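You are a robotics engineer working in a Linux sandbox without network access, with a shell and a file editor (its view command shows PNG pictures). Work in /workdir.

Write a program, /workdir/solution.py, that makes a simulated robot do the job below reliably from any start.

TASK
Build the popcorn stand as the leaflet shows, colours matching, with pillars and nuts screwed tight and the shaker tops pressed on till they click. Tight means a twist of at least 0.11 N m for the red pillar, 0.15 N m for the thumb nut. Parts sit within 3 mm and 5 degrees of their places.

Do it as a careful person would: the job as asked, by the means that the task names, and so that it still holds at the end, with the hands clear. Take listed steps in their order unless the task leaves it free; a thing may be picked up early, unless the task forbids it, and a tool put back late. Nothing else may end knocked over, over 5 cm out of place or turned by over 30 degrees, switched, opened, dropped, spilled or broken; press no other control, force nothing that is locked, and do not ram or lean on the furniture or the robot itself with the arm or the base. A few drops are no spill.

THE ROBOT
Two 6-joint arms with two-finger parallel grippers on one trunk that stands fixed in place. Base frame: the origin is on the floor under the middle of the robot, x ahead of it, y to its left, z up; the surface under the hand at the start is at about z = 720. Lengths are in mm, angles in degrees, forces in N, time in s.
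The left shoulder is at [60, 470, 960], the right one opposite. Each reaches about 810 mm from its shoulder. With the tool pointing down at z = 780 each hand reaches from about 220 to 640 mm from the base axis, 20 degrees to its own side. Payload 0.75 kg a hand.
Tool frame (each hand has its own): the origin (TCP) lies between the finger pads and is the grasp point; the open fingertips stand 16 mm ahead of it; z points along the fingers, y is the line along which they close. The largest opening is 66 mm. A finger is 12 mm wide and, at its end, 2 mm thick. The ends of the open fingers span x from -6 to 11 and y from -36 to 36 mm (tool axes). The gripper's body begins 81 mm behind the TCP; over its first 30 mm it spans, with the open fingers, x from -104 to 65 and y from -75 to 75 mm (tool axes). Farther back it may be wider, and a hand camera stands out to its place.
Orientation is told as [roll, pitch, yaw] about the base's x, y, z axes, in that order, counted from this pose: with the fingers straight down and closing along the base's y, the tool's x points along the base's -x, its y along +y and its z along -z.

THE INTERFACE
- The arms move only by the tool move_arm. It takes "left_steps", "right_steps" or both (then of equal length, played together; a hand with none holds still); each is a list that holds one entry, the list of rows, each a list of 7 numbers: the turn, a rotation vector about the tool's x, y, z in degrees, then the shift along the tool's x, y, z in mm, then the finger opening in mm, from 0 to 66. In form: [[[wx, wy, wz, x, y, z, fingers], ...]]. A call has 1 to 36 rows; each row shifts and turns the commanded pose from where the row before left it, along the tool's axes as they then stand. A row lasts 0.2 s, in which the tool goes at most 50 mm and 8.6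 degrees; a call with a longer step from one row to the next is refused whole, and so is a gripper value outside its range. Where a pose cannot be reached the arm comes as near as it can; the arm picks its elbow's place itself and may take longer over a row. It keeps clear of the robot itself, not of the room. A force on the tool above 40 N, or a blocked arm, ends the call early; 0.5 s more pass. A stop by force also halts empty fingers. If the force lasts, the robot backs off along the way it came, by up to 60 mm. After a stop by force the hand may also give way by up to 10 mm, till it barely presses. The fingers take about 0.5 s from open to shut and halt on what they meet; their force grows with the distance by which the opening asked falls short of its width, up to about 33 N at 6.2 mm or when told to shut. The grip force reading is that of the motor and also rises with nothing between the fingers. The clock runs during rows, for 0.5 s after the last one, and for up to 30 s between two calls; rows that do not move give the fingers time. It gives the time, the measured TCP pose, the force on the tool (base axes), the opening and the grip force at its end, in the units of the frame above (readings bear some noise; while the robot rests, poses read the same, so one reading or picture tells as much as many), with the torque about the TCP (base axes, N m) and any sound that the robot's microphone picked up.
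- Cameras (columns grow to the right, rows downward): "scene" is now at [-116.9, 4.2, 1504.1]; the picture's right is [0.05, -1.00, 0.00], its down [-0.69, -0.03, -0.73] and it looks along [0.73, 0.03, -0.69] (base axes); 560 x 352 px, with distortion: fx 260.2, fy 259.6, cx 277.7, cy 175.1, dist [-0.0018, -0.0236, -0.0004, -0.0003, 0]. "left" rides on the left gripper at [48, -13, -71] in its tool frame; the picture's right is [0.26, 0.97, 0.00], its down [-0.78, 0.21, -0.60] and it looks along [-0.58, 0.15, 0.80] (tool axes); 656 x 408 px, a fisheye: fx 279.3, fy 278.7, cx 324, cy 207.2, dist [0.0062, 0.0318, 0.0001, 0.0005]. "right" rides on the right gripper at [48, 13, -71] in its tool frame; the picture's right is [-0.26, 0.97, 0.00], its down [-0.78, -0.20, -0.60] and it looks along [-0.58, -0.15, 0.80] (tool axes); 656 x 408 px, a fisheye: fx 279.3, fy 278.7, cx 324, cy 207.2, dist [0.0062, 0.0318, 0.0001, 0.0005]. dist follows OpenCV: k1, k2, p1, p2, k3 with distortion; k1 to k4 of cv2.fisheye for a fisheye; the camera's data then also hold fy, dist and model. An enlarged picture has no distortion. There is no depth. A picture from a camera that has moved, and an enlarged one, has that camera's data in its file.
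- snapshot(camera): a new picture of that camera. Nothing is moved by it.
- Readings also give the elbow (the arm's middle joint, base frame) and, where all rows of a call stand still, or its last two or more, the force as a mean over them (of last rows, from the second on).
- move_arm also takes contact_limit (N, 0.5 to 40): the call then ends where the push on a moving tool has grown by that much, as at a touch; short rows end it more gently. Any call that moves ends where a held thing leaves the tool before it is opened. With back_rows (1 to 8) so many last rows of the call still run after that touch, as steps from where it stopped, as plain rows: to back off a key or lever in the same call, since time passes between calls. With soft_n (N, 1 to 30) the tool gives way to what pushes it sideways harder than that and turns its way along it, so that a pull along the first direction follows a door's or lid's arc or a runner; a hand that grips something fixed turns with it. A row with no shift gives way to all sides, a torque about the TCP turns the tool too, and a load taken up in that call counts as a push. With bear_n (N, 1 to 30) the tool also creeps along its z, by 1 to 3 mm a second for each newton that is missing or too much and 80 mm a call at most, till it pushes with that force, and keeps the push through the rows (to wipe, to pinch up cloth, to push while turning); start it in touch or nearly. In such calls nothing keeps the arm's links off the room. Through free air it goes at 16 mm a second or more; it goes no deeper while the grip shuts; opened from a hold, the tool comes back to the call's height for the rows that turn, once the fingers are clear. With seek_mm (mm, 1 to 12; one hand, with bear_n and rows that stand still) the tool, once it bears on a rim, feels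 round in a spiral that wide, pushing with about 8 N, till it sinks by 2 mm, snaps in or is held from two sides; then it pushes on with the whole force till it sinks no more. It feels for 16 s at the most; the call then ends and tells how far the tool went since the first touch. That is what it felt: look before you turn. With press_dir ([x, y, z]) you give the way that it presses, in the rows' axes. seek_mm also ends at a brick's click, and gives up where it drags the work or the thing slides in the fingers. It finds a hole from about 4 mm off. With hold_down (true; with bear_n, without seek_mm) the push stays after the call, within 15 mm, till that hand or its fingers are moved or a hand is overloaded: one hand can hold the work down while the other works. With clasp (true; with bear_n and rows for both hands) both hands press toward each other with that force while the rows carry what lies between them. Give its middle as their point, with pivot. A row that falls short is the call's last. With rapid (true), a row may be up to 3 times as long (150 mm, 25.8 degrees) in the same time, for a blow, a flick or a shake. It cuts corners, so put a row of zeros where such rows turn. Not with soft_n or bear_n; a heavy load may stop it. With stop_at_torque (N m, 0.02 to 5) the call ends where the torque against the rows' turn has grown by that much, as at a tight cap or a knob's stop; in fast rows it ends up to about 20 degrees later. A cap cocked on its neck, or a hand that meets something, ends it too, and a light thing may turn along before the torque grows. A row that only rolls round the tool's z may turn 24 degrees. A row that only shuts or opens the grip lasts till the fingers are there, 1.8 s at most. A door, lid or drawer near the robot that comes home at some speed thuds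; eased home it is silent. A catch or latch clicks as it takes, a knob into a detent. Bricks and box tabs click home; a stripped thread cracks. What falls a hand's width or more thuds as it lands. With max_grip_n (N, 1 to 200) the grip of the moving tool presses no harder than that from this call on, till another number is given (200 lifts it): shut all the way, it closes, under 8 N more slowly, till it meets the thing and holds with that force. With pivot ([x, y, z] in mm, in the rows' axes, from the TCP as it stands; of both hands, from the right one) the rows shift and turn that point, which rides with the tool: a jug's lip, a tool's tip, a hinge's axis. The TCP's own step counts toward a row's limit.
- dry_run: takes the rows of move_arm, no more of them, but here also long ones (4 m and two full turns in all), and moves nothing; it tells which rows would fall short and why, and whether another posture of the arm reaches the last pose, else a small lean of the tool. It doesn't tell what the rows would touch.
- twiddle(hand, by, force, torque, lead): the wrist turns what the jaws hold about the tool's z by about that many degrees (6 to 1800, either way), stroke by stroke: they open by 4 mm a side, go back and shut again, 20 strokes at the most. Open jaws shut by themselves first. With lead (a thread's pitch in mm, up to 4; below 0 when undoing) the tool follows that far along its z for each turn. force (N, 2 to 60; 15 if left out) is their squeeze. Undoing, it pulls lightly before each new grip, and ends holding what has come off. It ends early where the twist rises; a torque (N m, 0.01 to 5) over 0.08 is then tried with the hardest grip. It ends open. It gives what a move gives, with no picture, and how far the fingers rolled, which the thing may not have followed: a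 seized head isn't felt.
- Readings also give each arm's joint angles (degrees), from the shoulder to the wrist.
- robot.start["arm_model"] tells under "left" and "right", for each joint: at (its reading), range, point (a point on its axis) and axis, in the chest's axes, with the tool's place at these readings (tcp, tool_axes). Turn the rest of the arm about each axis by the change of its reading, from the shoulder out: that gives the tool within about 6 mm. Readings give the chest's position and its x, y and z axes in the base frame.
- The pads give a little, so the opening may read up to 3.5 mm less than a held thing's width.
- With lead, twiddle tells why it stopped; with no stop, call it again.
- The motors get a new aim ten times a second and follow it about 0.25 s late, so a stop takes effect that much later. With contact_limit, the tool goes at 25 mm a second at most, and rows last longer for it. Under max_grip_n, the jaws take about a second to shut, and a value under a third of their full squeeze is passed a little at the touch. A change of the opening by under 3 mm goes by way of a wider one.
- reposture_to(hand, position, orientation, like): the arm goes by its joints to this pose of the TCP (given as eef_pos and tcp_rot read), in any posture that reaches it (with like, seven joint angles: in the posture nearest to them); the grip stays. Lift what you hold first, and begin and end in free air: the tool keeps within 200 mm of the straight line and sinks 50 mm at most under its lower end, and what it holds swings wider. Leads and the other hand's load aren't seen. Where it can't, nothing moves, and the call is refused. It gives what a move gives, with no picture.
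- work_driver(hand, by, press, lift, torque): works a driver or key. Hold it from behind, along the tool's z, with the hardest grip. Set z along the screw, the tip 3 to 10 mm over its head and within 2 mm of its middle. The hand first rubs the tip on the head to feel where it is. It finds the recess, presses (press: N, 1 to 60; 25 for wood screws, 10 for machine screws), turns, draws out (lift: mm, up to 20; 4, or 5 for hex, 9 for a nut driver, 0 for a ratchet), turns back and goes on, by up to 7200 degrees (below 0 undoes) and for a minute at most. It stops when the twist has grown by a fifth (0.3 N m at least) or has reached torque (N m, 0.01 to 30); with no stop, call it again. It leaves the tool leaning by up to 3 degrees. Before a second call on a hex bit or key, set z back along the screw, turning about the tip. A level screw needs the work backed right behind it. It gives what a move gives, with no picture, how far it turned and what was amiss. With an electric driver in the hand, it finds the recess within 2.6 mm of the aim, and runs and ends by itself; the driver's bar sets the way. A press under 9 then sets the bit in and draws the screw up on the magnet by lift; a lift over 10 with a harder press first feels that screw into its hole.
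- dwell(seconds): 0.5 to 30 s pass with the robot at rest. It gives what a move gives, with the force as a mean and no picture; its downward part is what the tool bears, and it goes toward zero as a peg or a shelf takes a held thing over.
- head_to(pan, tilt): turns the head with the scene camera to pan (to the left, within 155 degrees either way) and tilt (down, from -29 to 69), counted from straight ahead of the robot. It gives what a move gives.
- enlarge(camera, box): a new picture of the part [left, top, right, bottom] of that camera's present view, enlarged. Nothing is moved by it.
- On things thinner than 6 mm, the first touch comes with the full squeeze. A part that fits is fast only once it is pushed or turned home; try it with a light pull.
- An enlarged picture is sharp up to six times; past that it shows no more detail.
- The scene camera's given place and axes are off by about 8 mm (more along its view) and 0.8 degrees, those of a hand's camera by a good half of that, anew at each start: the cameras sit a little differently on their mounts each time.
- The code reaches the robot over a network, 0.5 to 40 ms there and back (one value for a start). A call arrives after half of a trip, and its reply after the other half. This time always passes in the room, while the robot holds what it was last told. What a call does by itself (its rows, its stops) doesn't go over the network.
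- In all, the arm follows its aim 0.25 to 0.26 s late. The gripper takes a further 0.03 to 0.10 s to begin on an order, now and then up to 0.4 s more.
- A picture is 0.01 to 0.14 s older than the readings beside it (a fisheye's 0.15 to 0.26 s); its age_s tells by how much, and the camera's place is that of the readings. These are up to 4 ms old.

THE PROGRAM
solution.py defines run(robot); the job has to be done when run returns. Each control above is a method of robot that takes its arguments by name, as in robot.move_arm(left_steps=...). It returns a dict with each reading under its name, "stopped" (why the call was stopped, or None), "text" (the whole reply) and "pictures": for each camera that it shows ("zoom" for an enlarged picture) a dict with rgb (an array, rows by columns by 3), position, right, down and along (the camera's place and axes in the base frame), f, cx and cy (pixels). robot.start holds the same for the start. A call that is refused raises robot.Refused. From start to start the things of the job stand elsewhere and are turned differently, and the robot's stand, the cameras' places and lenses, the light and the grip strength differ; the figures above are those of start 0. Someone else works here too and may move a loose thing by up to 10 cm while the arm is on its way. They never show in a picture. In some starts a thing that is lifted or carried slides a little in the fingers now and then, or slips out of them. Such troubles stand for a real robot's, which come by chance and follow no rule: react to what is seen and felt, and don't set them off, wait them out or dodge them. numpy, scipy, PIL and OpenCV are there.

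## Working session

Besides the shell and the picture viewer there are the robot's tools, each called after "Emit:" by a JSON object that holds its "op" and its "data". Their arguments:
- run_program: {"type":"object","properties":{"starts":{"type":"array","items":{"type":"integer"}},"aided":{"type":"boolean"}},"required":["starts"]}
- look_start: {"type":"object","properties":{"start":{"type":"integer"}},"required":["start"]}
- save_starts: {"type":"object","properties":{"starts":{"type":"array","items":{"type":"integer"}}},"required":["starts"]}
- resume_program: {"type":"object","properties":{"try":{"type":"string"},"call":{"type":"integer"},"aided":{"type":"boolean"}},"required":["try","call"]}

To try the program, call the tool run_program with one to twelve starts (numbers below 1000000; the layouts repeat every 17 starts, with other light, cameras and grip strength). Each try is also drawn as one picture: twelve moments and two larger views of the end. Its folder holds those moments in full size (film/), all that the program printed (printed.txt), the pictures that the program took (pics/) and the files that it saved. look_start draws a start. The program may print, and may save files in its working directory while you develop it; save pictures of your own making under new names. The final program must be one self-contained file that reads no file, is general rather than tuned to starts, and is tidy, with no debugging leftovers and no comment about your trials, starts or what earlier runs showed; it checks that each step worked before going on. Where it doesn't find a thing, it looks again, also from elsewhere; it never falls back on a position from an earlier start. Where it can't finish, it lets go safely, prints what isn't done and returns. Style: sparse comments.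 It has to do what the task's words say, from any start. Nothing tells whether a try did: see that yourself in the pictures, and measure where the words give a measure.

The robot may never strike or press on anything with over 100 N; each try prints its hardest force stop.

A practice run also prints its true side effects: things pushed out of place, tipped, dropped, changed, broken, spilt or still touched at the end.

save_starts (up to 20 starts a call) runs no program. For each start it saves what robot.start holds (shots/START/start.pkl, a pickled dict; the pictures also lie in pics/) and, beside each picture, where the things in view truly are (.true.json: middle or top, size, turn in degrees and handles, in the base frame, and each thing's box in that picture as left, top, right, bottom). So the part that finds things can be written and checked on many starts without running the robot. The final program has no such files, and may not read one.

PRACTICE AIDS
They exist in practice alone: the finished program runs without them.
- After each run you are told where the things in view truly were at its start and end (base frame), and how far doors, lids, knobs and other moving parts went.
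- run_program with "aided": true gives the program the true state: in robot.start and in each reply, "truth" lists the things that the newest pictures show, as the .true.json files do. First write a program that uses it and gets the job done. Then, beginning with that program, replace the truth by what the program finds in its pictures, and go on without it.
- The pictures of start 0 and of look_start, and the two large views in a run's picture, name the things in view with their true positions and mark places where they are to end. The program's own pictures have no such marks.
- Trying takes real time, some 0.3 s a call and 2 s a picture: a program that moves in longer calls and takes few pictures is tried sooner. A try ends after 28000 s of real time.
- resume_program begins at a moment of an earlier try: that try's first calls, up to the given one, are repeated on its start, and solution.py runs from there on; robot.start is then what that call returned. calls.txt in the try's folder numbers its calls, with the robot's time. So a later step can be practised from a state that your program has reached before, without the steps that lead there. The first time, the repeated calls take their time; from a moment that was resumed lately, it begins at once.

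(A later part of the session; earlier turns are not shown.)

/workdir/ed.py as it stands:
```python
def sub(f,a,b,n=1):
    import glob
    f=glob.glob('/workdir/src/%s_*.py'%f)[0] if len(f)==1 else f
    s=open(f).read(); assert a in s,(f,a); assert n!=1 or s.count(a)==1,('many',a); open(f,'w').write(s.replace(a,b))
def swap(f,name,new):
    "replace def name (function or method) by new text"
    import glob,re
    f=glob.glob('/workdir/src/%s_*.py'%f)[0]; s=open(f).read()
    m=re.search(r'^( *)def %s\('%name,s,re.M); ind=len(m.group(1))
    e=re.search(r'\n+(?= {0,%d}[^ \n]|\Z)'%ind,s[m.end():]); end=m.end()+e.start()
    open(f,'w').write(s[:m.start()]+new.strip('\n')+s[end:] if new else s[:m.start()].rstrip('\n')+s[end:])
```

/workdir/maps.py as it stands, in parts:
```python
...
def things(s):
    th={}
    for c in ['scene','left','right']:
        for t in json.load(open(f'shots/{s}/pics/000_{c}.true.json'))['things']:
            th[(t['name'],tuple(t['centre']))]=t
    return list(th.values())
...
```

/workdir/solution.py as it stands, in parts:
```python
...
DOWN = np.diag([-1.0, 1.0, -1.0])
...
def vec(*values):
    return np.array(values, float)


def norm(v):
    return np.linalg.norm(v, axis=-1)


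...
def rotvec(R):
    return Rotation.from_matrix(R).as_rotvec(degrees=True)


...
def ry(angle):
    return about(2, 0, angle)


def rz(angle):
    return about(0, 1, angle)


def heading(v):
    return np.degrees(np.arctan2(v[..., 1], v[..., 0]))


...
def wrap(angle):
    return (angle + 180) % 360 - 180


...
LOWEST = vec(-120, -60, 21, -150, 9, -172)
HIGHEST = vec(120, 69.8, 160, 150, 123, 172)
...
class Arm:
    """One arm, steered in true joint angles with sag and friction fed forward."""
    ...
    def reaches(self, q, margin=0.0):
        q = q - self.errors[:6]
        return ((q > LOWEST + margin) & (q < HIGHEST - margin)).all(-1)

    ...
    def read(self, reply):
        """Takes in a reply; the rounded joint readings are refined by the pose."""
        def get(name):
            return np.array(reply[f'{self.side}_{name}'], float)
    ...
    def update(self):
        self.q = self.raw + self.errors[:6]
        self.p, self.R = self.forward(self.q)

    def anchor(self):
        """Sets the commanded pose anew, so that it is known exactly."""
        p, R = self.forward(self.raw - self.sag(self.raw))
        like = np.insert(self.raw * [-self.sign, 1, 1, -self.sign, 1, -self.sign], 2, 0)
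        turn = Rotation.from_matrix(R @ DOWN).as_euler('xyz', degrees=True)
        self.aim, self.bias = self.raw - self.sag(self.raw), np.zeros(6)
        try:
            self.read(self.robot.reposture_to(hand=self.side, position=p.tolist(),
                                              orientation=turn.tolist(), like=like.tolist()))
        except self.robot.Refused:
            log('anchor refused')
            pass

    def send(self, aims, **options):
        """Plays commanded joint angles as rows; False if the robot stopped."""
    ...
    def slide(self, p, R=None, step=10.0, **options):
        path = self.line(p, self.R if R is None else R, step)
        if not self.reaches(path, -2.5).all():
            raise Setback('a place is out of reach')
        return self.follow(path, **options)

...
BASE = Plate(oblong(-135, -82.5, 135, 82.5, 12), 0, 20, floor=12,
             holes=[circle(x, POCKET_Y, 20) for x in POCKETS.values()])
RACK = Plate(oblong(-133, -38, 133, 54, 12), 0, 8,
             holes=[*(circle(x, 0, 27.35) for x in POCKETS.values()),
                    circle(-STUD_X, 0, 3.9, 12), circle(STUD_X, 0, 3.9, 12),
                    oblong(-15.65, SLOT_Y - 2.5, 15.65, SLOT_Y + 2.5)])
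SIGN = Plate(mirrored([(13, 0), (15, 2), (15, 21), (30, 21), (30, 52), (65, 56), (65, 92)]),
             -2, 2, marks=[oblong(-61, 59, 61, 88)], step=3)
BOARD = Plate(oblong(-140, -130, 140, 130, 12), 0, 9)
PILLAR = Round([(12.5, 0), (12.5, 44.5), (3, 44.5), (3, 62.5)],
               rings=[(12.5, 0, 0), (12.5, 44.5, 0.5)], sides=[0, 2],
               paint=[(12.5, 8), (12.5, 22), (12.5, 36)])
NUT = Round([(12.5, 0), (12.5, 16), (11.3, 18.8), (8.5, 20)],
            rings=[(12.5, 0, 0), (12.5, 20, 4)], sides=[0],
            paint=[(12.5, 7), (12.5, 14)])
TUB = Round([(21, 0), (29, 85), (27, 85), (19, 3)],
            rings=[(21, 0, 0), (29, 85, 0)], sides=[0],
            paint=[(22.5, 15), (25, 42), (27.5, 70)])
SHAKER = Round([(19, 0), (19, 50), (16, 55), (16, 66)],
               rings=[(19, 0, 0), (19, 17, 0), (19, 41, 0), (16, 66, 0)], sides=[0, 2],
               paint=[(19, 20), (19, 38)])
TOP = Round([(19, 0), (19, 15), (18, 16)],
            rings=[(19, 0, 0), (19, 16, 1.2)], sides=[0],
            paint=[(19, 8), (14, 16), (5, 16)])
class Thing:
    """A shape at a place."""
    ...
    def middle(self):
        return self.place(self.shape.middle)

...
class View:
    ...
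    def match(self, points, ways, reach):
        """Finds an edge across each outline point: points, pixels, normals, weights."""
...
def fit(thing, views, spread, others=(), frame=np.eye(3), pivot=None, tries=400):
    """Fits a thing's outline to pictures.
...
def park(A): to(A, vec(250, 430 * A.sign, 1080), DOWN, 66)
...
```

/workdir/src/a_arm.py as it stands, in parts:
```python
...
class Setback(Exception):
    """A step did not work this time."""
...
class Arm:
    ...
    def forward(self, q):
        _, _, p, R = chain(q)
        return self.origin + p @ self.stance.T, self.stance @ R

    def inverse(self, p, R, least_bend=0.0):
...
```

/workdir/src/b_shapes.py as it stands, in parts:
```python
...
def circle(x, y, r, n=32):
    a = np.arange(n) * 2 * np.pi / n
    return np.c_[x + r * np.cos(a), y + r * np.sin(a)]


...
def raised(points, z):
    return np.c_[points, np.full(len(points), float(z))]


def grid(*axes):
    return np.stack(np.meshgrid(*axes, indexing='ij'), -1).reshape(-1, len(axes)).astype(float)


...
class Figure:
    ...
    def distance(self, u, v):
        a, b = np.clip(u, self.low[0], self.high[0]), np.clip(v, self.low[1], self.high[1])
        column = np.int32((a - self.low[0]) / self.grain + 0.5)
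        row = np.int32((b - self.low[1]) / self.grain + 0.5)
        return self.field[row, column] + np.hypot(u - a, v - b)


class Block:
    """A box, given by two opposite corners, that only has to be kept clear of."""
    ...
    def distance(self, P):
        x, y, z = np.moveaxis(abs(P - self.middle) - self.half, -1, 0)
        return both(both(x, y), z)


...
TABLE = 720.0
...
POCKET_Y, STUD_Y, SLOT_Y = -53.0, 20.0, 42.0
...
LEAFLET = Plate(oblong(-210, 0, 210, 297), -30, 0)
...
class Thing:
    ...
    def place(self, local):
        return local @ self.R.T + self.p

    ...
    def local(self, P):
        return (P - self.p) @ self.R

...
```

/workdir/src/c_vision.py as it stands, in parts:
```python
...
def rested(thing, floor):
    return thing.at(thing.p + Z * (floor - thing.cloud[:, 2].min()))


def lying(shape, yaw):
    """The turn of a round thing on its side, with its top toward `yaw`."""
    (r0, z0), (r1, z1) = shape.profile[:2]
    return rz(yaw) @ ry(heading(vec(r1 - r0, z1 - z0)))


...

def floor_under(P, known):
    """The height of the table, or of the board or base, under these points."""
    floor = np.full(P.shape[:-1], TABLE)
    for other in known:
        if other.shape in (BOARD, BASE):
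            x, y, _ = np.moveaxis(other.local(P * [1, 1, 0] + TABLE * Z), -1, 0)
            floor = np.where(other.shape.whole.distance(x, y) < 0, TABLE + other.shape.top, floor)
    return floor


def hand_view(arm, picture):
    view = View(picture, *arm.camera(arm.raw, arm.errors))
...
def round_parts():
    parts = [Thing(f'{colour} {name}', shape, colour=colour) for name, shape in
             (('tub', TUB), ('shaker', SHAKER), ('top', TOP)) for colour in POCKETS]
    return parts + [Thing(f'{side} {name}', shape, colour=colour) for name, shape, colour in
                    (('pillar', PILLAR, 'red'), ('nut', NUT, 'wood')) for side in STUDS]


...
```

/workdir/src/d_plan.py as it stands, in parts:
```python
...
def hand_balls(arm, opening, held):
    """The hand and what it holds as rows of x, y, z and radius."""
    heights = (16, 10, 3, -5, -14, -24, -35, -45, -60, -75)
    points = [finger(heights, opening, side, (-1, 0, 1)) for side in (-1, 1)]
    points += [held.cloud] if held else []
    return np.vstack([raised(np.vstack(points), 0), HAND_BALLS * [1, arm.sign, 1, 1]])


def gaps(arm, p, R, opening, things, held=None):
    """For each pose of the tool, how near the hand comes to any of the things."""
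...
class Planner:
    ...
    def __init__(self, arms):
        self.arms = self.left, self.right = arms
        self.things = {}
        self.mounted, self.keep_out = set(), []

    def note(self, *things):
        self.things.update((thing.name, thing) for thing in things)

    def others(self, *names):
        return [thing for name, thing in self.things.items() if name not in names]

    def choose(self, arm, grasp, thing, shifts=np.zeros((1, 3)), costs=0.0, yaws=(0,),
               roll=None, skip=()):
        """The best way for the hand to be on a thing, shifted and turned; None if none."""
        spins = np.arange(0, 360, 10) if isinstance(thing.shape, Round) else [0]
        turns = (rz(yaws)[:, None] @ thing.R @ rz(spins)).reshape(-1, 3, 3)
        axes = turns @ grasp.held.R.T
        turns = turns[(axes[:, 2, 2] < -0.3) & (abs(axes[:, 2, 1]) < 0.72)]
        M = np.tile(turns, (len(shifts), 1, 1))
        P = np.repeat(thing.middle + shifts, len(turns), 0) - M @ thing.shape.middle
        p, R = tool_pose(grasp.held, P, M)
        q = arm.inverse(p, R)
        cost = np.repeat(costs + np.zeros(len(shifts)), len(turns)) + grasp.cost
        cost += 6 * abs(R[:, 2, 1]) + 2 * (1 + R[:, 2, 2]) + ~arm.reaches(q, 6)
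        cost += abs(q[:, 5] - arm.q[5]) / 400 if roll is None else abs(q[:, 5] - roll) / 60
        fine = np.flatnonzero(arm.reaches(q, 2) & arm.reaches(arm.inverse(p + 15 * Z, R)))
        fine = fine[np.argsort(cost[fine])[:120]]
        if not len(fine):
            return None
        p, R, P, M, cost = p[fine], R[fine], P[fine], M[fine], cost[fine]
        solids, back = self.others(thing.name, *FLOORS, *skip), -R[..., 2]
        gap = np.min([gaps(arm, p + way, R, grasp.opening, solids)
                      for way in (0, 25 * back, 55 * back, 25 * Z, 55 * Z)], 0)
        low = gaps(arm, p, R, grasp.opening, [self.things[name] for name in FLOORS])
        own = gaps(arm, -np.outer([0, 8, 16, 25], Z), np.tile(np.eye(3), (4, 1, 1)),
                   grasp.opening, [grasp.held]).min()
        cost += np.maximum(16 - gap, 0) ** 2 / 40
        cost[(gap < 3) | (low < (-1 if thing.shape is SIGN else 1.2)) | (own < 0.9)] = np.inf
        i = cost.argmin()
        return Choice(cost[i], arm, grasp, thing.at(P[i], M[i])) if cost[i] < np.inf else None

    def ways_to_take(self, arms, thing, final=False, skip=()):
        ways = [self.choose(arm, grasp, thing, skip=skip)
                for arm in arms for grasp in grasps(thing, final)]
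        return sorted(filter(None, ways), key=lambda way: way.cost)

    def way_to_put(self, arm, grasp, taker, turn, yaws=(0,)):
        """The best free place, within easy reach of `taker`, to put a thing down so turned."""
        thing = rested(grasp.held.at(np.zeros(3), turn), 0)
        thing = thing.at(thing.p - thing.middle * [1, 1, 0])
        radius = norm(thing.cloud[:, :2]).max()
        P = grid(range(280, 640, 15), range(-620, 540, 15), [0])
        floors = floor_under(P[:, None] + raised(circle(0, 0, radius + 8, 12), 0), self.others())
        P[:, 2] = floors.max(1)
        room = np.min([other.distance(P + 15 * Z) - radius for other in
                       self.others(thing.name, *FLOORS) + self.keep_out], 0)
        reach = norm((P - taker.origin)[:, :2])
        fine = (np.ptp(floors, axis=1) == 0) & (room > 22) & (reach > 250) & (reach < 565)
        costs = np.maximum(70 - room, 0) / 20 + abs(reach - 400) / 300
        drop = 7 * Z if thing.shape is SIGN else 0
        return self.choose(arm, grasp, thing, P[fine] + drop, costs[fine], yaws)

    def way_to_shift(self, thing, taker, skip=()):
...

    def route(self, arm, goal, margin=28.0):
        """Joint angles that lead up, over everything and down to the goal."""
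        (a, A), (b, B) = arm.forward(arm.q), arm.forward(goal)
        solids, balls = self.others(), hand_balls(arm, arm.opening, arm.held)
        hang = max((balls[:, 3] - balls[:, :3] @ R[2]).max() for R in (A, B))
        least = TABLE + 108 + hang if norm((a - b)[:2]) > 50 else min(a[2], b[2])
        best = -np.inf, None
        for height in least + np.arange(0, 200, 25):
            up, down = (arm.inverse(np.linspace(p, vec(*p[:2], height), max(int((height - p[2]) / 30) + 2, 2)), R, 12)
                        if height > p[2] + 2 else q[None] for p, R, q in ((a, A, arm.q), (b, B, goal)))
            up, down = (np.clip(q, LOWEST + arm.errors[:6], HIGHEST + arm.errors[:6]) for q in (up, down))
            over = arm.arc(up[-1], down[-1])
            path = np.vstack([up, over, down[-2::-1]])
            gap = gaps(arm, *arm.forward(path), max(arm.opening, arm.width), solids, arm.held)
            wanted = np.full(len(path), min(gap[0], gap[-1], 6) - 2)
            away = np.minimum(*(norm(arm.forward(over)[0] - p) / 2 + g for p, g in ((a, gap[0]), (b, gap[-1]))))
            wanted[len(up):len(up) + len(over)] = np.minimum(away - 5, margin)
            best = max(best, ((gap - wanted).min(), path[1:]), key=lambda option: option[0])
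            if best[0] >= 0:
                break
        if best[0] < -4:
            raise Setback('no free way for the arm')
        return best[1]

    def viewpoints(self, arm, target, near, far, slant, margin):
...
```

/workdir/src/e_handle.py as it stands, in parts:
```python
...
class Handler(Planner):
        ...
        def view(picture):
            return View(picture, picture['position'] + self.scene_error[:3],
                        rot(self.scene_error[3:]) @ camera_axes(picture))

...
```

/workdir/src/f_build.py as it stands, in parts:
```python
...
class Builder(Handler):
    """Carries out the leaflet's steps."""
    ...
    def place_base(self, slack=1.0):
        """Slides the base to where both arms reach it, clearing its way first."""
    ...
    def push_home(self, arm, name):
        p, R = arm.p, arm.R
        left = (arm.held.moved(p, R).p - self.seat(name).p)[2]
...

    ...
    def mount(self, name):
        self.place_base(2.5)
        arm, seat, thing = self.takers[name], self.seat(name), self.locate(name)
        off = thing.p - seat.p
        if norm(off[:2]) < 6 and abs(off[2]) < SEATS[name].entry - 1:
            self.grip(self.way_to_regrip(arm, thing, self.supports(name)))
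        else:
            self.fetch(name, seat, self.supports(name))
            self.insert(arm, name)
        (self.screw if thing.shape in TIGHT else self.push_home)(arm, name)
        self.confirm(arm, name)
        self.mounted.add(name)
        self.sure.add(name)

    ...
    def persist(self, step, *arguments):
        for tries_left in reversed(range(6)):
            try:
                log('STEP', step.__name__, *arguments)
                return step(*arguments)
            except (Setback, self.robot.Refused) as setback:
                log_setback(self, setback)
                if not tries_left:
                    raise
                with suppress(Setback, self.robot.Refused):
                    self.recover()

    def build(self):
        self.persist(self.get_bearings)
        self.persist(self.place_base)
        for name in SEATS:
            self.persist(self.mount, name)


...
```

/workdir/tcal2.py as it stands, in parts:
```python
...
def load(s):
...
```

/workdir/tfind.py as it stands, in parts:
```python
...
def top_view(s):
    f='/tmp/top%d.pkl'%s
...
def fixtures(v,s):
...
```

```bash
cd /workdir && cat > src/dbg.py <<'E'

import pickle, time, sys, traceback, base64
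LOG = open('log.txt', 'w'); REC = open('rec.pkl', 'wb'); T0 = time.time()
np.set_printoptions(precision=2, suppress=True, linewidth=220)
G = dict(n=0, t=0, truth=[], setbacks=[])
def log(*a): print(*a, file=LOG, flush=True)
KNOWN = ('stopped', 'text', 't', 'truth', 'pictures', 'chest position', 'chest axes', 'head pan, tilt')
SH = dict(BASE=BASE, RACK=RACK, SIGN=SIGN, BOARD=BOARD, LEAFLET=LEAFLET, PILLAR=PILLAR, NUT=NUT, TUB=TUB, SHAKER=SHAKER, TOP=TOP)
TN = {'blue tub': 'blue striped', 'red tub': 'red striped', 'yellow tub': 'yellow striped', 'blue shaker': 'salt', 'yellow shaker': 'cheese', 'red shaker': 'chilli', 'blue top': 'blue shaker top', 'red top': 'red shaker top', 'yellow top': 'yellow shaker top'}
def pack(x):
    if isinstance(x, Thing):
        s = next((k for k in SH if SH[k] is x.shape), None) or tuple(np.r_[x.shape.middle - x.shape.half, x.shape.middle + x.shape.half])
        return {'T': (x.name, s, x.p, x.R, x.colour)}
    if isinstance(x, View): return {'V': x.id}
    if isinstance(x, Grasp): return {'G': pack(list(x))}
    if isinstance(x, dict): return {k: pack(v) for k, v in x.items()}
    if isinstance(x, (list, tuple)): return [pack(v) for v in x]
    return x
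def unpack(x):
    if isinstance(x, dict):
        if 'T' in x:
            n, s, p, R, c = x['T']; return Thing(n, SH[s] if isinstance(s, str) else Block(*s), p, R, c)
        if 'G' in x: return Grasp(*unpack(x['G']))
        return {k: unpack(v) for k, v in x.items()}
    return [unpack(v) for v in x] if isinstance(x, list) else x
def rec(kind, **k): pickle.dump(pack(dict(k, kind=kind, n=G['n'])), REC); REC.flush()
def true_of(thing):
    c = [t for t in G['truth'] if TN.get(thing.name, thing.name.split()[-1]) in t['name']]
    return min(c, key=lambda t: norm(thing.middle - t['centre'])) if c else None
def err(thing):
    t = true_of(thing)
    if not t: return ''
    d = thing.middle + 5.5 * Z * (thing.shape is BASE) - t['centre']
    return 'ERR %s tilt %s' % (d.round(1), t['tilt']) + (' yaw %.1f' % wrap(heading(thing.R[:, 0]) - t['yaw']) if isinstance(thing.shape, Plate) else '')
def log_move(A, n):
    r = A.reply; f = sys._getframe(2); names = []
    while f and len(names) < 2:
        if f.f_code.co_name not in ('follow', 'send', 'move'): names.append(f.f_code.co_name)
        f = f.f_back
    x = {k: v for k, v in r.items() if k not in KNOWN and not k.startswith(('left_', 'right_')) and 'joints allow' not in k}
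    log('    .', G['n'], A.side[0], '<'.join(names), n, 't', r['t'], 'p', A.p.round(1), 'z', np.degrees(A.R[:2, 2]).round(1), 'q6 %.0f' % A.q[5], 'F', A.force, 'T', A.torque, 'w', A.width, r[A.side + '_grasp_force'], r['stopped'] or '', x or '')
    rec('move', side=A.side, who=names, aim=A.aim, raw=A.raw, bias=A.bias, force=A.force, torque=A.torque, p=A.p, R=A.R, width=A.width)
def log_view(view, A):
    view.id = G['n']
    if A: rec('view', side=A.side, raw=A.raw, eye=view.eye, Rc=view.R, p=A.p, R=A.R, width=A.width, errors=A.errors, truth=G['truth'])
    else:
        cv2.imwrite('top%d.png' % view.id, view.rgb[..., ::-1]); rec('top', eye=view.eye, Rc=view.R, f=view.focus[0], c=view.centre, truth=G['truth'])
def log_calibration(B, shots, top, base, scores):
    log('  calibrated', scores, base.p, err(base)); rec('cal', top=top, eye=top.eye, Rc=top.R, base=base, shots=[s[2] for s in shots], errors=[a.errors for a in B.arms])
def log_spot(B, views, thing, known, area, found, score):
    log('  spot', G['n'], thing.name, '%.2f' % score, found.middle.round(1), 'tilt %.0f' % found.tilt, err(found))
    rec('spot', views=views, thing=thing, known=known, area=area, found=found, score=score, true=true_of(found))
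def log_fit(B, views, thing, spread, known, options, found, score):
    who = sys._getframe(2).f_code.co_name
    log('   fit', G['n'], who, thing.name, '%.2f' % score, 'd', (found.middle - thing.middle).round(1), 'r', rotvec(found.R @ thing.R.T).round(1), err(found))
    rec('fit', who=who, views=views, thing=thing, spread=spread, known=known, options=options, found=found, score=score, true=true_of(found))
def log_setback(B, e):
    log('SETBACK', G['n'], e); G['setbacks'].append('%d %s' % (G['n'], e))
    if len(G['setbacks']) > G.get('most', 8): raise KeyboardInterrupt
def log_step(B, *a):
    log('STEP', G['n'], 't', G['t'], 'real', round(time.time() - T0), *a)
    rec('state', step=a, B={k: v for k, v in vars(B).items() if k not in ('robot', 'arms', 'left', 'right', 'takers')},
        arms=[{k: v for k, v in vars(A).items() if k not in ('robot', 'reply')} for A in B.arms])
    if a[-1] == G.get('until'): raise KeyboardInterrupt
class Counted:
    def __init__(s, robot): s.r = robot; s.start = dict(robot.start); s.Refused = robot.Refused; G['truth'] = s.start.get('truth', [])
    def __getattr__(s, k):
        def call(**kw):
            r = getattr(s.r, k)(**kw); G['n'] += 1; G['t'] = r.get('t', G['t']); G['truth'] = r.get('truth', []); return r
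        return call
real_run, real_init = run, Builder.__init__
def run(robot):
    robot = Counted(robot)
    if G.get('state'):
        S = unpack(pickle.loads(base64.b64decode(G['state']))); G['n'] = S['n']
        robot.start['pictures'] = {s: dict(right=X, down=Y, along=Z) for s in ('left', 'right')}
        if 'left_eef_pos' not in robot.start: robot.start.update({k: v for k, v in robot.dwell(seconds=0.5).items() if k != 'pictures'})
        def init(B, r):
            real_init(B, r); vars(B).update(S['B'])
            for A, a in zip(B.arms, S['arms']): vars(A).update(a)
            def get_bearings(): pass
            B.get_bearings = get_bearings
            if G.get('test'): B.build = lambda: G['test'](B)
        Builder.__init__ = init
    try: real_run(robot)
    except KeyboardInterrupt: pass
    except Exception: log(traceback.format_exc()); print(traceback.format_exc()[-300:])
    log('END', G['n'], G['t'], round(time.time() - T0)); print('t', G['t'], G['setbacks'])
E
cat > build.py <<'E'
"""build.py final | dev [until=NAME] [most=N] [from=RUN:STEPNAME|RUN:call] [test=file]"""
import sys,glob,re,pickle,base64,ast
src=''.join(open(f).read() for f in sorted(glob.glob('/workdir/src/[a-z]_*.py')))
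def records(run):
    with open(glob.glob('/workdir/runs/%s*'%run)[0]+'/rec.pkl','rb') as f:
        while True:
            try: yield pickle.load(f)
            except EOFError: return
if __name__=='__main__':
  if sys.argv[1]=='final':
    src=''.join(l for l in src.splitlines(True) if not re.match(r'\s*log(_\w+)?\(',l) and '#dbg' not in l)
    print('long lines',[i+1 for i,l in enumerate(src.splitlines()) if len(l)>104])
  else:
    src+=open('/workdir/src/dbg.py').read()
    for k,v in (a.split('=') for a in sys.argv[2:]):
        if k=='from':
            run,at=v.split(':'); r=next(r for r in records(run) if r['kind']=='state' and at in(r['step'][-1],str(r['n'])))
            print('resume at call',r['n']); src+='G["state"]=%r\n'%base64.b64encode(pickle.dumps(r))
        elif k=='test': src+=open(v).read()+'\nG["test"]=test\n'
        else: src+='G[%r]=%r\n'%(k,int(v) if v.isdigit() else v)
  ast.parse(src); open('/workdir/solution.py','w').write(src); print(len(src.splitlines()),'lines')
E
python - <<'E'
from ed import *
sub('f',"log('STEP', step.__name__, *arguments)","log_step(self, step.__name__, *arguments)")
sub('f',"""        for name in SEATS:
            self.persist(self.mount, name)""","""        for name in SEATS:
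            if name not in self.mounted:
                self.persist(self.mount, name)""")
sub('a',"""        try:
            self.read(self.robot.reposture_to(hand=self.side, position=p.tolist(),
                                              orientation=turn.tolist(), like=like.tolist()))
        except self.robot.Refused:
            log('anchor refused')
            pass
""","""        with suppress(self.robot.Refused):
            self.read(self.robot.reposture_to(hand=self.side, position=p.tolist(),
                                              orientation=turn.tolist(), like=like.tolist()))
""")
E
cat > mock.py <<'E'
"ideal robot + perfect vision: planner feasibility on the layouts"
from tfind import *
import lib
V='-v' in sys.argv
EV=[]
def log(*a):
    if V: print(*a)
    if a[0].strip() in('shift','drag'): EV.append(' '.join(map(str,a)).strip().replace('array','').replace('np.float64',''))
lib.log=log
for k in 'log_step log_view log_spot log_fit log_calibration'.split(): setattr(lib,k,lambda *a:None)
def sb(B,e): EV.append('SETBACK %s'%e)
lib.log_setback=sb
START=pickle.load(open('runs/025_start46/d.pkl','rb'))['start']
class Rob:
    start=START
    class Refused(Exception): pass
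def send(A,aims,**o):
    for aim in aims:
        A.aim=np.array(aim); A.raw=A.aim.copy(); A.update(); B.rows+=1
        if not A.reaches(A.q,-1.01): EV.append('UNREACH %s %s %s'%(sys._getframe(3).f_code.co_name,A.held and A.held.name,A.q.round())); break
    B.rows+=2.5; A.stopped=None
    A.width=A.opening or B.w; return True
Arm.send=send; Arm.anchor=lambda A:None; Arm.sag=staticmethod(lambda q:np.zeros(6)); lib.FRICTION=np.full(6,1e-6)
def lower(A,p,R,step=0,push=0): A.slide(p+(2 if push!=10 and step!=4 else 4)*Z,R); return 0
Arm.lower=lower
class M(Builder):
    rows=0
    def look(s,arm): return None
    def spot(s,views,name,*a):
        s.note(s.things.get(name) or s.parts[name]); return True
    def refit(s,views,thing,*a,**k): return thing
    def grip(s,way): s.w=way.grasp.width; Builder.grip(s,way)
    def screw(s,arm,name): s.push_home(arm,name)
    def get_bearings(s): pass
lib.likeness=lambda *a:1; real_shown=shown
def layout(L):
    s=34+L; v=top_view(s); T=true_things(L); out=fixtures(v,s); out[0].name='base'
    for th in round_parts():
        c=sorted([x for x in T if TN[' '.join([th.colour,th.name.split()[-1]])] in x['name']],key=lambda x:-x['centre'][1])
        i=int(th.name.startswith('right'))
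        if i>=len(c):
            sg=out[2].p; c.append(dict(centre=[sg[0]+62,sg[1]+(-20 if L==4 else 10),730],tilt=0)); print('   hidden',th.name)
        t=c[i]; R=np.eye(3)
        if t['tilt']>60:
            R=max((lying(th.shape,y) for y in range(0,360,6)),key=lambda R:fit(th.at(vec(*t['centre'])-R@th.shape.middle,R),[v],(2,2,1,1,1,2),tries=0)[1])
        out.append(th.at(vec(*t['centre'])-R@th.shape.middle,R))
    return out
for L in map(int,[a for a in sys.argv[1:] if a!='-v']):
    EV.clear(); lib.shown=real_shown; things=layout(L); lib.shown=lambda *a:0
    B=M(Rob()); B.note(*things); B.sure.add('base'); t=time.time()
    for A in B.arms: B.park(A)
    try: B.build()
    except Setback as e: EV.append('FAILED')
    print('L',L,'cpu',round(time.time()-t),'robot',round(B.rows*.2))
    for e in dict.fromkeys(EV): print('    ',e)
E
export OMP_NUM_THREADS=1 OPENBLAS_NUM_THREADS=1; python mock.py 12 2>&1 | tail -30 | cut -c1-200
```

```text
L 12 cpu 31 robot 209
     shift blue top ('right', (2.8), ([ 460., -470.,  728.]), 0)
     drag right 66 of 66
     shift right pillar ('left', (1.8), ([460., -80., 751.]), 0)
     shift right nut None
     SETBACK the right nut cannot be reached
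     FAILED
```

```bash
cd /workdir && export OMP_NUM_THREADS=1 OPENBLAS_NUM_THREADS=1; python - 12 <<'E' 2>&1 | tail -50 | cut -c1-200
exec(open('mock.py').read())
for t in B.things.values(): print(t.name,t.middle.round(),end='; ')
th=B.things['right nut']
takes=B.ways_to_take(B.arms,th)
print(len(takes))
for k in takes[:40:3]: print(k.arm.side,round(k.cost,1),round(k.grasp.held.tilt),B.way_to_put(k.arm,k.grasp,B.right,np.eye(3)))
E
```

```text
L 12 cpu 27 robot 209
     shift blue top ('right', (2.8), ([ 460., -470.,  728.]), 0)
     drag right 66 of 66
     shift right pillar ('left', (1.8), ([460., -80., 751.]), 0)
     shift right nut None
     SETBACK the right nut cannot be reached
     FAILED
sign [656. 294. 776.]; left board [549. 295. 724.]; right board [ 549. -303.  727.]; leaflet [772.  -4. 851.]; holder [656. 294. 739.]; ribs [549. 295. 734.]; prop [808.  -4. 755.]; wall [ 500. -644. 
left 0.0 180 None
left 0.4 170 None
left 0.6 165 None
left 0.9 160 None
left 1.0 155 None
left 1.2 170 None
left 1.4 165 None
left 1.6 160 None
left 1.8 140 None
left 2.0 140 None
left 2.3 150 None
left 2.6 145 None
left 3.0 135 None
left 3.9 130 None
```

```bash
cd /workdir && export OMP_NUM_THREADS=1 OPENBLAS_NUM_THREADS=1; python - 12 <<'E' 2>&1 | tail -50 | cut -c1-250
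exec(open('mock.py').read())
for t in B.things.values():
    if not isinstance(t.shape,Block): print(t.name,t.middle.round())
th=B.things['right nut']
thing = rested(th.at(np.zeros(3), np.eye(3)), 0); radius=12.5
P = grid(range(280, 640, 15), range(-620, 540, 15), [0])
floors = floor_under(P[:, None] + raised(circle(0, 0, radius + 8, 12), 0), B.others())
P[:, 2] = floors.max(1)
room = np.min([other.distance(P + 15 * Z) - radius for other in B.others(thing.name, *FLOORS) + B.keep_out], 0)
reach = norm((P - B.right.origin)[:, :2])
fine = (np.ptp(floors, axis=1) == 0) & (room > 22) & (reach > 250) & (reach < 565)
d=norm((P[fine]-B.left.origin)[:,:2]); print(np.c_[P[fine],d][np.argsort(d)[:5]])
E
```

```text
L 12 cpu 24 robot 209
     shift blue top ('right', (2.8), ([ 460., -470.,  728.]), 0)
     drag right 66 of 66
     shift right pillar ('left', (1.8), ([460., -80., 751.]), 0)
     shift right nut None
     SETBACK the right nut cannot be reached
     FAILED
sign [656. 294. 776.]
left board [549. 295. 724.]
right board [ 549. -303.  727.]
leaflet [772.  -4. 851.]
blue tub [ 777. -424.  763.]
yellow tub [ 582. -223.  772.]
red tub [ 741. -245.  745.]
blue shaker [ 310. -255.  753.]
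yellow shaker [ 605. -351.  762.]
red shaker [ 480. -235.  762.]
yellow top [ 626. -110.  728.]
red top [ 297. -353.  728.]
right nut [364. 230. 730.]
blue top [ 460. -470.  728.]
base [320. -25. 730.]
left pillar [340.  94. 771.]
right pillar [ 340. -144.  771.]
rack [348. -25. 788.]
left nut [340.  94. 802.]
[[ 460.    -80.    720.    680.07]
 [ 460.    -95.    720.    692.26]
 [ 475.    -95.    720.    701.03]
 [ 460.   -110.    720.    704.56]
 [ 475.   -110.    720.    713.18]]
```

```bash
cd /workdir && python - <<'E'
from ed import *
swap('c','floor_under','''
def floor_under(P, known):
    """The height of the table, or of the board or base, under these points."""
    floor = np.full(P.shape[:-1], TABLE)
    for other in known:
        if (shape := other.shape) in (BOARD, BASE):
            x, y, _ = np.moveaxis(other.local(P * [1, 1, 0] + TABLE * Z), -1, 0)
            for figure, height in ((shape.whole, shape.floor or 0), (shape.holed, shape.top)):
                floor = np.where(figure.distance(x, y) < 0, TABLE + height, floor)
    return floor
''')
sub('d',"""        costs = np.maximum(70 - room, 0) / 20 + abs(reach - 400) / 300
        drop = 7 * Z if thing.shape is SIGN else 0
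        return self.choose(arm, grasp, thing, P[fine] + drop, costs[fine], yaws)
""","""        P, costs = P[fine], (np.maximum(70 - room, 0) / 20 + abs(reach - 400) / 300)[fine]
        if thing.name == self.due and radius < 15:
            corner = self.things['base'].place(vec(-110 * taker.sign, POCKET_Y, BASE.top))
            P, costs = np.vstack([P, corner]), np.r_[costs, 0]
        return self.choose(arm, grasp, thing, P + 7 * Z * (thing.shape is SIGN), costs, yaws)
""")
sub('d',"self.mounted, self.keep_out = set(), []","self.mounted, self.keep_out, self.due = set(), [], None")
sub('d',"for way in (0, 25 * back,","for way in (3 * Z, 25 * back,")
sub('f',"""        self.place_base(2.5)
""","""        self.place_base(2.5)
        self.due = name
""")
E
export OMP_NUM_THREADS=1 OPENBLAS_NUM_THREADS=1; python -m cProfile -s tottime mock.py 12 2>&1 | head -40 | cut -c1-200
```

```text
L 12 cpu 11 robot 262
     shift blue top ('right', (2.1), ([ 460., -470.,  728.]), 0)
     SETBACK no free way for the arm
     drag right 66 of 66
     shift right pillar ('left', (0.6), ([ 267., -135.,  771.]), 0)
     shift right nut ('left', (2.4), ([460., -80., 730.]), 0)
     shift blue tub ('right', (3.3), ([ 460., -485.,  762.]), 0)
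     FAILED
         5040872 function calls (5026139 primitive calls) in 14.188 seconds

   Ordered by: internal time

   ncalls  tottime  percall  cumtime  percall filename:lineno(function)
    58900    2.286    0.000    2.993    0.000 b_shapes.py:54(distance)
    57438    0.873    0.000    0.873    0.000 b_shapes.py:39(both)
     3475    0.859    0.000    7.895    0.002 d_plan.py:22(gaps)
    74035    0.783    0.000    0.783    0.000 b_shapes.py:199(local)
   122499    0.601    0.000    0.601    0.000 {method 'reduce' of 'numpy.ufunc' objects}
     8788    0.429    0.000    0.429    0.000 c_vision.py:41(project)
     3848    0.407    0.000    1.151    0.000 a_arm.py:133(inverse)
   131712    0.406    0.000    0.406    0.000 _methods.py:98(_clip)
    38234    0.380    0.000    2.075    0.000 b_shapes.py:114(distance)
    13989    0.299    0.000    0.403    0.000 _index_tricks_impl.py:344(__getitem__)
    18623    0.295    0.000    1.107    0.000 b_shapes.py:69(distance)
     3124    0.244    0.000    0.244    0.000 {remap}
    77181    0.223    0.000    0.345    0.000 numeric.py:1420(normalize_axis_tuple)
    24121    0.221    0.000    0.259    0.000 a_arm.py:44(about)
    16001    0.214    0.000    1.904    0.000 b_shapes.py:85(distance)
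     1755    0.204    0.000    8.364    0.005 d_plan.py:98(choose)
   131712    0.170    0.000    0.771    0.000 fromnumeric.py:2241(clip)
    21327    0.170    0.000    0.240    0.000 _stride_tricks_impl.py:340(_broadcast_to)
    38566    0.162    0.000    0.579    0.000 numeric.py:1482(moveaxis)
     6933    0.152    0.000    0.273    0.000 c_vision.py:169(moved)
    26023    0.146    0.000    0.377    0.000 _linalg.py:2623(norm)
      436    0.142    0.000    0.684    0.002 c_vision.py:127(adjust)
     7040    0.137    0.000    1.083    0.000 b_shapes.py:233(finger)
      436    0.130    0.000    0.568    0.001 c_vision.py:76(match)
    10957    0.117    0.000    0.131    0.000 shape_base.py:380(stack)
   156619    0.115    0.000    0.668    0.000 fromnumeric.py:51(_wrapfunc)
     1896    0.106    0.000    0.106    0.000 d_plan.py:34(tool_pose)
```

```bash
cd /workdir && python - <<'E'
from ed import *
sub('mock.py',"def sb(B,e): EV.append('SETBACK %s'%e)","""def sb(B,e):
    import traceback
    fr=[f for f,_ in traceback.walk_tb(e.__traceback__)]; x=''
    if 'free way' in str(e):
        l=fr[-1].f_locals; i=(l['gap']-l['wanted']).argmin(); A=l['arm']; p,R=A.forward(l['path'][i:i+1])
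        x=(i,len(l['up']),len(l['over']),len(l['path']),p[0].round(),l['gap'][i].round(),l['wanted'][i].round(),min(l['solids'],key=lambda t:gaps(A,p,R,max(A.opening,A.width),[t],A.held)).name)
    EV.append('SETBACK %s %s %s'%(e,'>'.join(f.f_code.co_name for f in fr[1:]),' '.join(map(str,x))))""")
E
export OMP_NUM_THREADS=1 OPENBLAS_NUM_THREADS=1; python mock.py 12 2>&1 | head -40 | cut -c1-200
```

```text
L 12 cpu 7 robot 262
     shift blue top ('right', (2.1), ([ 460., -470.,  728.]), 0)
     SETBACK no free way for the arm place_base>shift>set_aside>put>go>route 16 9 8 26 [ 463. -472. 1022.] 24.0 28 wall
     drag right 66 of 66
     shift right pillar ('left', (0.6), ([ 267., -135.,  771.]), 0)
     shift right nut ('left', (2.4), ([460., -80., 730.]), 0)
     shift blue tub ('right', (3.3), ([ 460., -485.,  762.]), 0)
     SETBACK no free way for the arm mount>fetch>shift>take>grip>grip>go>route 9 6 16 28 [ 711. -442. 1024.] 13.0 28 wall
     FAILED
```

```bash
cd /workdir && python - <<'E'
from ed import *
swap('d','route','''
    def route(self, arm, goal, margin=28.0):
        """Joint angles that lead up, over everything and down to the goal."""
        (a, A), (b, B) = arm.forward(arm.q), arm.forward(goal)
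        solids, balls = self.others(), hand_balls(arm, arm.opening, arm.held)
        hang = max((balls[:, 3] - balls[:, :3] @ R[2]).max() for R in (A, B))
        least = TABLE + 108 + hang if norm((a - b)[:2]) > 50 else min(a[2], b[2])
        best = -np.inf, None
        for higher, inward in product(range(0, 200, 25), (0, 12, 26)):
            up, down = arm.rise(arm.q, least + higher), arm.rise(goal, least + higher)
            over = arm.arc(up[-1], down[-1], -inward * arm.sign)
            path = np.vstack([up, over, down[-2::-1]])
            P, R = arm.forward(path)
            gap = gaps(arm, P, R, max(arm.opening, arm.width), solids, arm.held)
            wanted = np.minimum(norm((P - a)[:, :2]) / 3 + min(gap[0], margin / 2) - 3,
                                norm((P - b)[:, :2]) / 3 + min(gap[-1], margin / 2) - 3)
            spare = (gap - np.minimum(wanted, margin)).min()
            best = max(best, (spare, path[1:]), key=lambda option: option[0])
            if spare >= 0:
                break
        if best[0] < -8:
            raise Setback('there is no free way for the arm')
        return best[1]
''')
swap('a','arc','''
    def rise(self, q, height):
        """Joint angles that lead straight up to a height, as nearly as the arm can."""
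        p, R = self.forward(q)
        if height < p[2] + 2:
            return q[None]
        path = self.inverse(np.linspace(p, vec(*p[:2], height), int((height - p[2]) / 30) + 2)[1:], R, 12)
        return np.vstack([q, np.clip(path, LOWEST + self.errors[:6], HIGHEST + self.errors[:6])])

    def arc(self, a, b, bow=0.0):
        """Joint angles along a line of the joints, bowed sideways by the first joint."""
        def at(t):
            return a + np.outer(t, b - a) + np.outer(4 * t * (1 - t), [bow, 0, 0, 0, 0, 0])
        q = at(np.linspace(0, 1, 13))
        p, R = self.forward(q)
        turns = norm(rotvec(R[1:] @ np.swapaxes(R[:-1], 1, 2)))
        n = int(12 * max(norm(np.diff(p, axis=0)).max() / 42, turns.max() / 7.6,
                         abs(np.diff(q[:, :3], axis=0)).max() / 7)) + 1
        return at(np.arange(1, n + 1) / n)
''')
sub('d',"""        P, costs = P[fine], (np.maximum(70 - room, 0) / 20 + abs(reach - 400) / 300)[fine]
""","""        costs = np.maximum(70 - room, 0) / 20 + abs(reach - 400) / 300
        costs += np.maximum(200 - self.things['wall'].distance(P), 0) / 50
        P, costs = P[fine], costs[fine]
""")
E
cat > mockall.sh <<'E'
export OMP_NUM_THREADS=1 OPENBLAS_NUM_THREADS=1; python mock.py 0 1 2 3 4 5 6 7 >/tmp/a.txt 2>&1 & python mock.py 8 9 10 11 12 13 14 15 16 >/tmp/b.txt 2>&1; wait; cat /tmp/a.txt /tmp/b.txt | tr -d "()[]'" | tr -s ' ' | sed 's/\.,/,/g' | cut -c1-180
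E
bash mockall.sh
```

```text
L 0 cpu 21 robot 310
 shift yellow top right, 0.0, 280, -275, 728, 0
 shift right nut right, 0.0, 580, -395, 739, 0
 drag left 52 of 52
 shift right pillar left, 0.6, 267, -135, 771, 0
 shift blue tub right, 4.3, 370, -470, 745, 85
 shift blue tub right, 5.6, 610, -395, 772, 0
 UNREACH go None -24. -1. 161. 111. 25. -166.
 SETBACK a place is out of reach mount>fetch>shift>take>grip>grip>slide 
 shift blue tub right, 6.4, 595, -395, 772, 0
 UNREACH go None -24. 2. 162. 117. 26. -172.
 shift blue tub right, 6.5, 595, -395, 772, 0
 UNREACH go None -24. 3. 162. 119. 26. -174.
 FAILED
L 1 cpu 7 robot 378
 drag left 30 of 30
 shift right pillar left, 2.8, 267, -135, 771, 0
 shift right nut left, 2.4, 460, -80, 730, 0
 shift blue tub right, 1.1, 370, -425, 762, 0
 UNREACH go blue tub 66. 61. 20. -5. 99. 5.
 shift blue shaker None
 SETBACK the blue shaker cannot be reached mount>fetch>shift>make_room 
 FAILED
L 2 cpu 13 robot 598
 shift red top right, 0.0, 445, -365, 737, 0
 shift red shaker right, 0.0, 475, -260, 762, 0
 shift blue top right, 0.4, 550, -380, 737, 0
 drag left 22 of 23
 shift right pillar left, 0.6, 277, -133, 771, 0
 shift right nut left, 1.6, 277, -133, 750, 0
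 shift blue tub right, 1.7, 355, -440, 762, 0
 UNREACH go blue tub 65. 63. 15. -6. 102. 4.
 SETBACK a place is out of reach mount>insert>slide 
 shift blue shaker right, 0.4, 355, -275, 753, 0
 hidden right nut
L 3 cpu 12 robot 446
 shift yellow top right, 0.0, 340, -290, 728, 0
 shift blue top right, 0.0, 520, -395, 737, 0
 drag right 21 of 21
 shift left pillar left, 8.4, 267, 85, 771, 0
 shift right pillar left, 0.6, 267, -135, 771, 0
 shift right nut None
 shift sign left, 3.8, 460, 520, 729, 0
 shift right nut left, 2.6, 460, -80, 730, 0
 UNREACH go blue tub 66. 61. 20. -5. 99. 5.
 shift red tub right, 1.4, 460, -290, 772, 0
 shift blue shaker None
 SETBACK the blue shaker cannot be reached mount>fetch>shift>make_room 
 FAILED
L 4 cpu 14 robot 640
 shift blue top right, 0.0, 535, -365, 737, 0
 shift red shaker right, 0.0, 370, -275, 753, 0
 shift right nut right, 0.0, 280, -335, 730, 0
 drag right 22 of 23
 shift right pillar None
 shift sign left, 3.7, 415, 535, 729, 0
 shift right pillar left, 3.6, 277, -134, 771, 0
 shift left nut left, 3.0, 370, 220, 730, 0
 shift blue tub right, 4.2, 280, -335, 745, 85
 shift blue tub right, 9.6, 505, -125, 762, 0
 shift blue shaker right, 3.5, 280, -335, 753, 0
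 shift yellow top right, 0.6, 370, -275, 728, 0
L 5 cpu 27 robot 203
 shift left pillar left, 0.0, 460, 460, 751, 0
 shift right pillar right, 0.6, 430, -410, 760, 0
 drag right 43 of 43
 shift right nut None
 SETBACK the right nut cannot be reached mount>fetch>shift>make_room 
 FAILED
 hidden right nut
L 6 cpu 8 robot 434
 shift blue shaker right, 0.0, 445, -305, 762, 0
 drag left 42 of 42
 shift right pillar left, 1.5, 267, -135, 771, 0
 shift right nut None
 shift sign left, 3.8, 460, 520, 729, 0
 shift right nut left, 2.5, 460, -80, 730, 0
 shift red shaker None
 SETBACK the red shaker cannot be reached mount>fetch>shift>make_room 
 FAILED
L 7 cpu 10 robot 276
 shift yellow top right, 0.0, 475, -380, 737, 0
 shift right nut right, 0.8, 340, -260, 730, 0
 drag right 23 of 24
 shift right pillar left, 0.6, 277, -134, 771, 0
 shift blue tub None
 SETBACK the blue tub cannot be reached mount>fetch>shift>make_room 
 FAILED
 hidden blue top
L 8 cpu 14 robot 488
 shift red top right, 0.0, 385, -260, 728, 0
 shift red shaker right, 0.0, 460, -320, 762, 0
 shift right nut right, 0.0, 280, -260, 730, 0
 drag right 22 of 27
 drag left 5 of 5
 shift right pillar left, 0.6, 267, -135, 771, 0
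 shift blue shaker right, 0.5, 370, -380, 753, 0
 shift blue top None
 SETBACK the blue top cannot be reached mount>fetch>shift>make_room 
 FAILED
L 9 cpu 10 robot 377
 shift yellow shaker right, 0.0, 295, -275, 753, 0
 shift right nut right, 5.9, 535, -290, 739, 0
 shift blue top right, 0.2, 340, -395, 728, 0
 drag left 40 of 40
 shift right pillar left, 2.8, 267, -135, 771, 0
 UNREACH go blue tub 66. 61. 20. -5. 99. 5.
 shift red tub None
 SETBACK the red tub cannot be reached mount>fetch>shift>make_room 
 FAILED
L 10 cpu 25 robot 377
 shift red top right, 0.0, 280, -275, 728, 0
 shift right nut right, 1.9, 535, -290, 739, 0
 shift blue tub right, 0.6, 535, -245, 772, 0
 drag left 22 of 25
 drag right 4 of 4
 shift right pillar left, 0.6, 267, -135, 771, 0
 UNREACH go blue tub 66. 61. 20. -5. 99. 5.
 shift red tub None
 SETBACK the red tub cannot be reached mount>fetch>shift>make_room 
 FAILED
L 11 cpu 10 robot 335
 shift blue top right, 0.0, 475, -395, 737, 0
 shift red shaker right, 0.2, 310, -275, 753, 0
 drag right 22 of 23
 shift right pillar left, 2.7, 277, -134, 771, 0
 shift right nut left, 1.9, 277, -134, 750, 0
 shift yellow tub None
 SETBACK the yellow tub cannot be reached mount>fetch>shift>make_room 
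 FAILED
L 12 cpu 13 robot 360
 shift blue top right, 2.6, 445, -365, 737, 0
 drag right 66 of 66
 shift right pillar left, 0.6, 267, -135, 771, 0
 shift right nut left, 2.4, 460, -80, 730, 0
 shift blue tub right, 3.3, 505, -125, 762, 0
 shift red tub None
 SETBACK the red tub cannot be reached mount>fetch>shift>make_room 
 FAILED
L 13 cpu 12 robot 580
 shift left nut left, 0.2, 385, 235, 730, 0
 shift blue shaker right, 0.0, 370, -395, 753, 0
 shift right pillar right, 0.6, 475, -395, 760, 0
 shift right nut right, 0.0, 595, -395, 739, 0
 drag right 24 of 25
 shift yellow shaker right, 5.6, 355, -305, 739, 90
 shift yellow shaker right, 3.6, 445, -365, 762, 0
 shift red shaker right, 3.2, 445, -365, 762, 0
L 14 cpu 17 robot 262
 shift right nut right, 0.0, 385, -395, 730, 0
 drag right 22 of 25
 drag right 4 of 4
 shift right pillar left, 0.6, 267, -135, 771, 0
 shift blue tub None
 SETBACK the blue tub cannot be reached mount>fetch>shift>make_room 
 FAILED
L 15 cpu 13 robot 612
 shift red top right, 0.0, 505, -320, 737, 0
 shift left nut left, 0.0, 460, 445, 730, 0
 shift right nut right, 0.8, 445, -500, 739, 0
 shift right pillar right, 4.6, 385, -425, 751, 0
 drag right 33 of 33
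 shift blue tub right, 1.4, 370, -455, 762, 0
 UNREACH go blue tub 66. 63. 15. -5. 103. -165.
 SETBACK a place is out of reach mount>insert>slide 
 shift red tub right, 2.1, 370, -290, 762, 0
 shift blue shaker right, 1.4, 385, -275, 753, 0
L 16 cpu 79 robot 37
 shift red shaker right, 0.0, 490, -245, 762, 0
 shift right nut None
 SETBACK the right nut cannot be reached place_base>shift>make_room 
 FAILED
```

```bash
cd /workdir && export OMP_NUM_THREADS=1 OPENBLAS_NUM_THREADS=1; python - <<'E' 2>&1 | tail -70 | cut -c1-220
from lib import *
for L in range(17):
    o=[]
    for t in true_things(L):
        c=vec(*t['centre']); d=min(norm(c[:2]-[60,470]),norm(c[:2]-[60,-470]))
        if d>640: o.append('%s %d(%d,%d)t%d'%(t['name'].replace('striped popcorn ','').replace('shaker top','top'),d,c[0],c[1],t['tilt']))
    print(L,*o,sep=' | ')
START=pickle.load(open('runs/025_start46/d.pkl','rb'))['start'];A=Arm(types.SimpleNamespace(start=START),'right')
for z in (735,765,790,815,880):
    o=[]
    for lean in (0,10,20,30,40,50,60,70,80):
        r=np.arange(400,820,2.);q=A.inverse(np.c_[60+r,-470+0*r,z+0*r],np.tile(ry(-lean)@DOWN@rz(5),(len(r),1,1))); ok=A.reaches(q,2); o.append('%d:%s'%(lean,'%d-%d'%(r[ok].min(),r[ok].max()) if ok.any() else '-'))
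    print(z,*o)
print([j['range'] for j in START['arm_model']['right']['joints']] if 'joints' in START['arm_model']['right'] else START['arm_model']['right'].keys())
E
```

```text
0 | blue tub 666(726,-474)t85
1 | blue tub 646(673,-264)t0 | salt shaker 741(796,-381)t0
2 | popcorn stand base 659(531,8)t0 | blue tub 688(723,-286)t0
3 | popcorn stand base 646(509,-5)t0 | salt shaker 739(770,-264)t0 | red tub 672(732,-504)t0 | chilli shaker 704(649,-84)t0
4 | popcorn stand base 661(530,-5)t0 | salt shaker 719(651,-59)t0 | thumb nut 685(730,325)t0 | red pillar 702(726,245)t0
5 | popcorn sign 658(658,195)t2 | blue tub 703(757,-377)t0 | cheese shaker 676(736,-461)t0 | red tub 645(614,-138)t0 | thumb nut 700(608,33)t0 | yellow top 673(731,-530)t0
6 | blue tub 640(639,-195)t0 | chilli shaker 743(786,-308)t0 | red pillar 670(640,133)t0 | yellow top 708(650,-77)t0
7 | popcorn stand base 668(537,1)t0 | blue tub 730(786,-392)t0
8 | popcorn stand base 669(538,1)t0 | popcorn sign 652(690,301)t2
9 | red tub 749(781,-267)t0 | chilli shaker 713(632,44)t0
10 | popcorn stand base 681(557,-3)t0 | salt shaker 678(738,-484)t0 | red tub 725(763,-291)t0 | chilli shaker 642(631,-176)t0
11 | popcorn stand base 659(537,-15)t0 | yellow tub 751(792,-298)t0
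12 | blue tub 718(777,-424)t0 | red tub 717(741,-245)t84 | yellow top 670(626,-110)t0
13 | popcorn stand base 674(553,-9)t0 | blue tub 643(702,-508)t0 | cheese shaker 692(744,-361)t90 | chilli shaker 724(760,-283)t0
14 | popcorn stand base 681(557,-3)t0 | blue tub 733(789,-388)t0
15 | popcorn sign 655(657,200)t2 | blue tub 673(724,-584)t0 | salt shaker 676(734,-407)t0
16 | blue tub 715(768,-367)t0 | yellow top 646(622,-151)t0
735 0:400-588 10:400-622 20:436-652 30:548-678 40:646-698 50:- 60:- 70:- 80:-
765 0:400-594 10:400-628 20:400-660 30:526-688 40:630-710 50:712-726 60:- 70:- 80:-
790 0:400-598 10:400-632 20:400-664 30:500-694 40:616-718 50:704-736 60:- 70:- 80:-
815 0:400-600 10:400-634 20:400-668 30:468-698 40:596-724 50:694-742 60:- 70:- 80:-
880 0:400-590 10:400-624 20:400-660 30:400-694 40:520-726 50:652-752 60:740-770 70:- 80:-
dict_keys(['at', 'range', 'point', 'axis', 'slides', 'tcp', 'tool_axes'])
```

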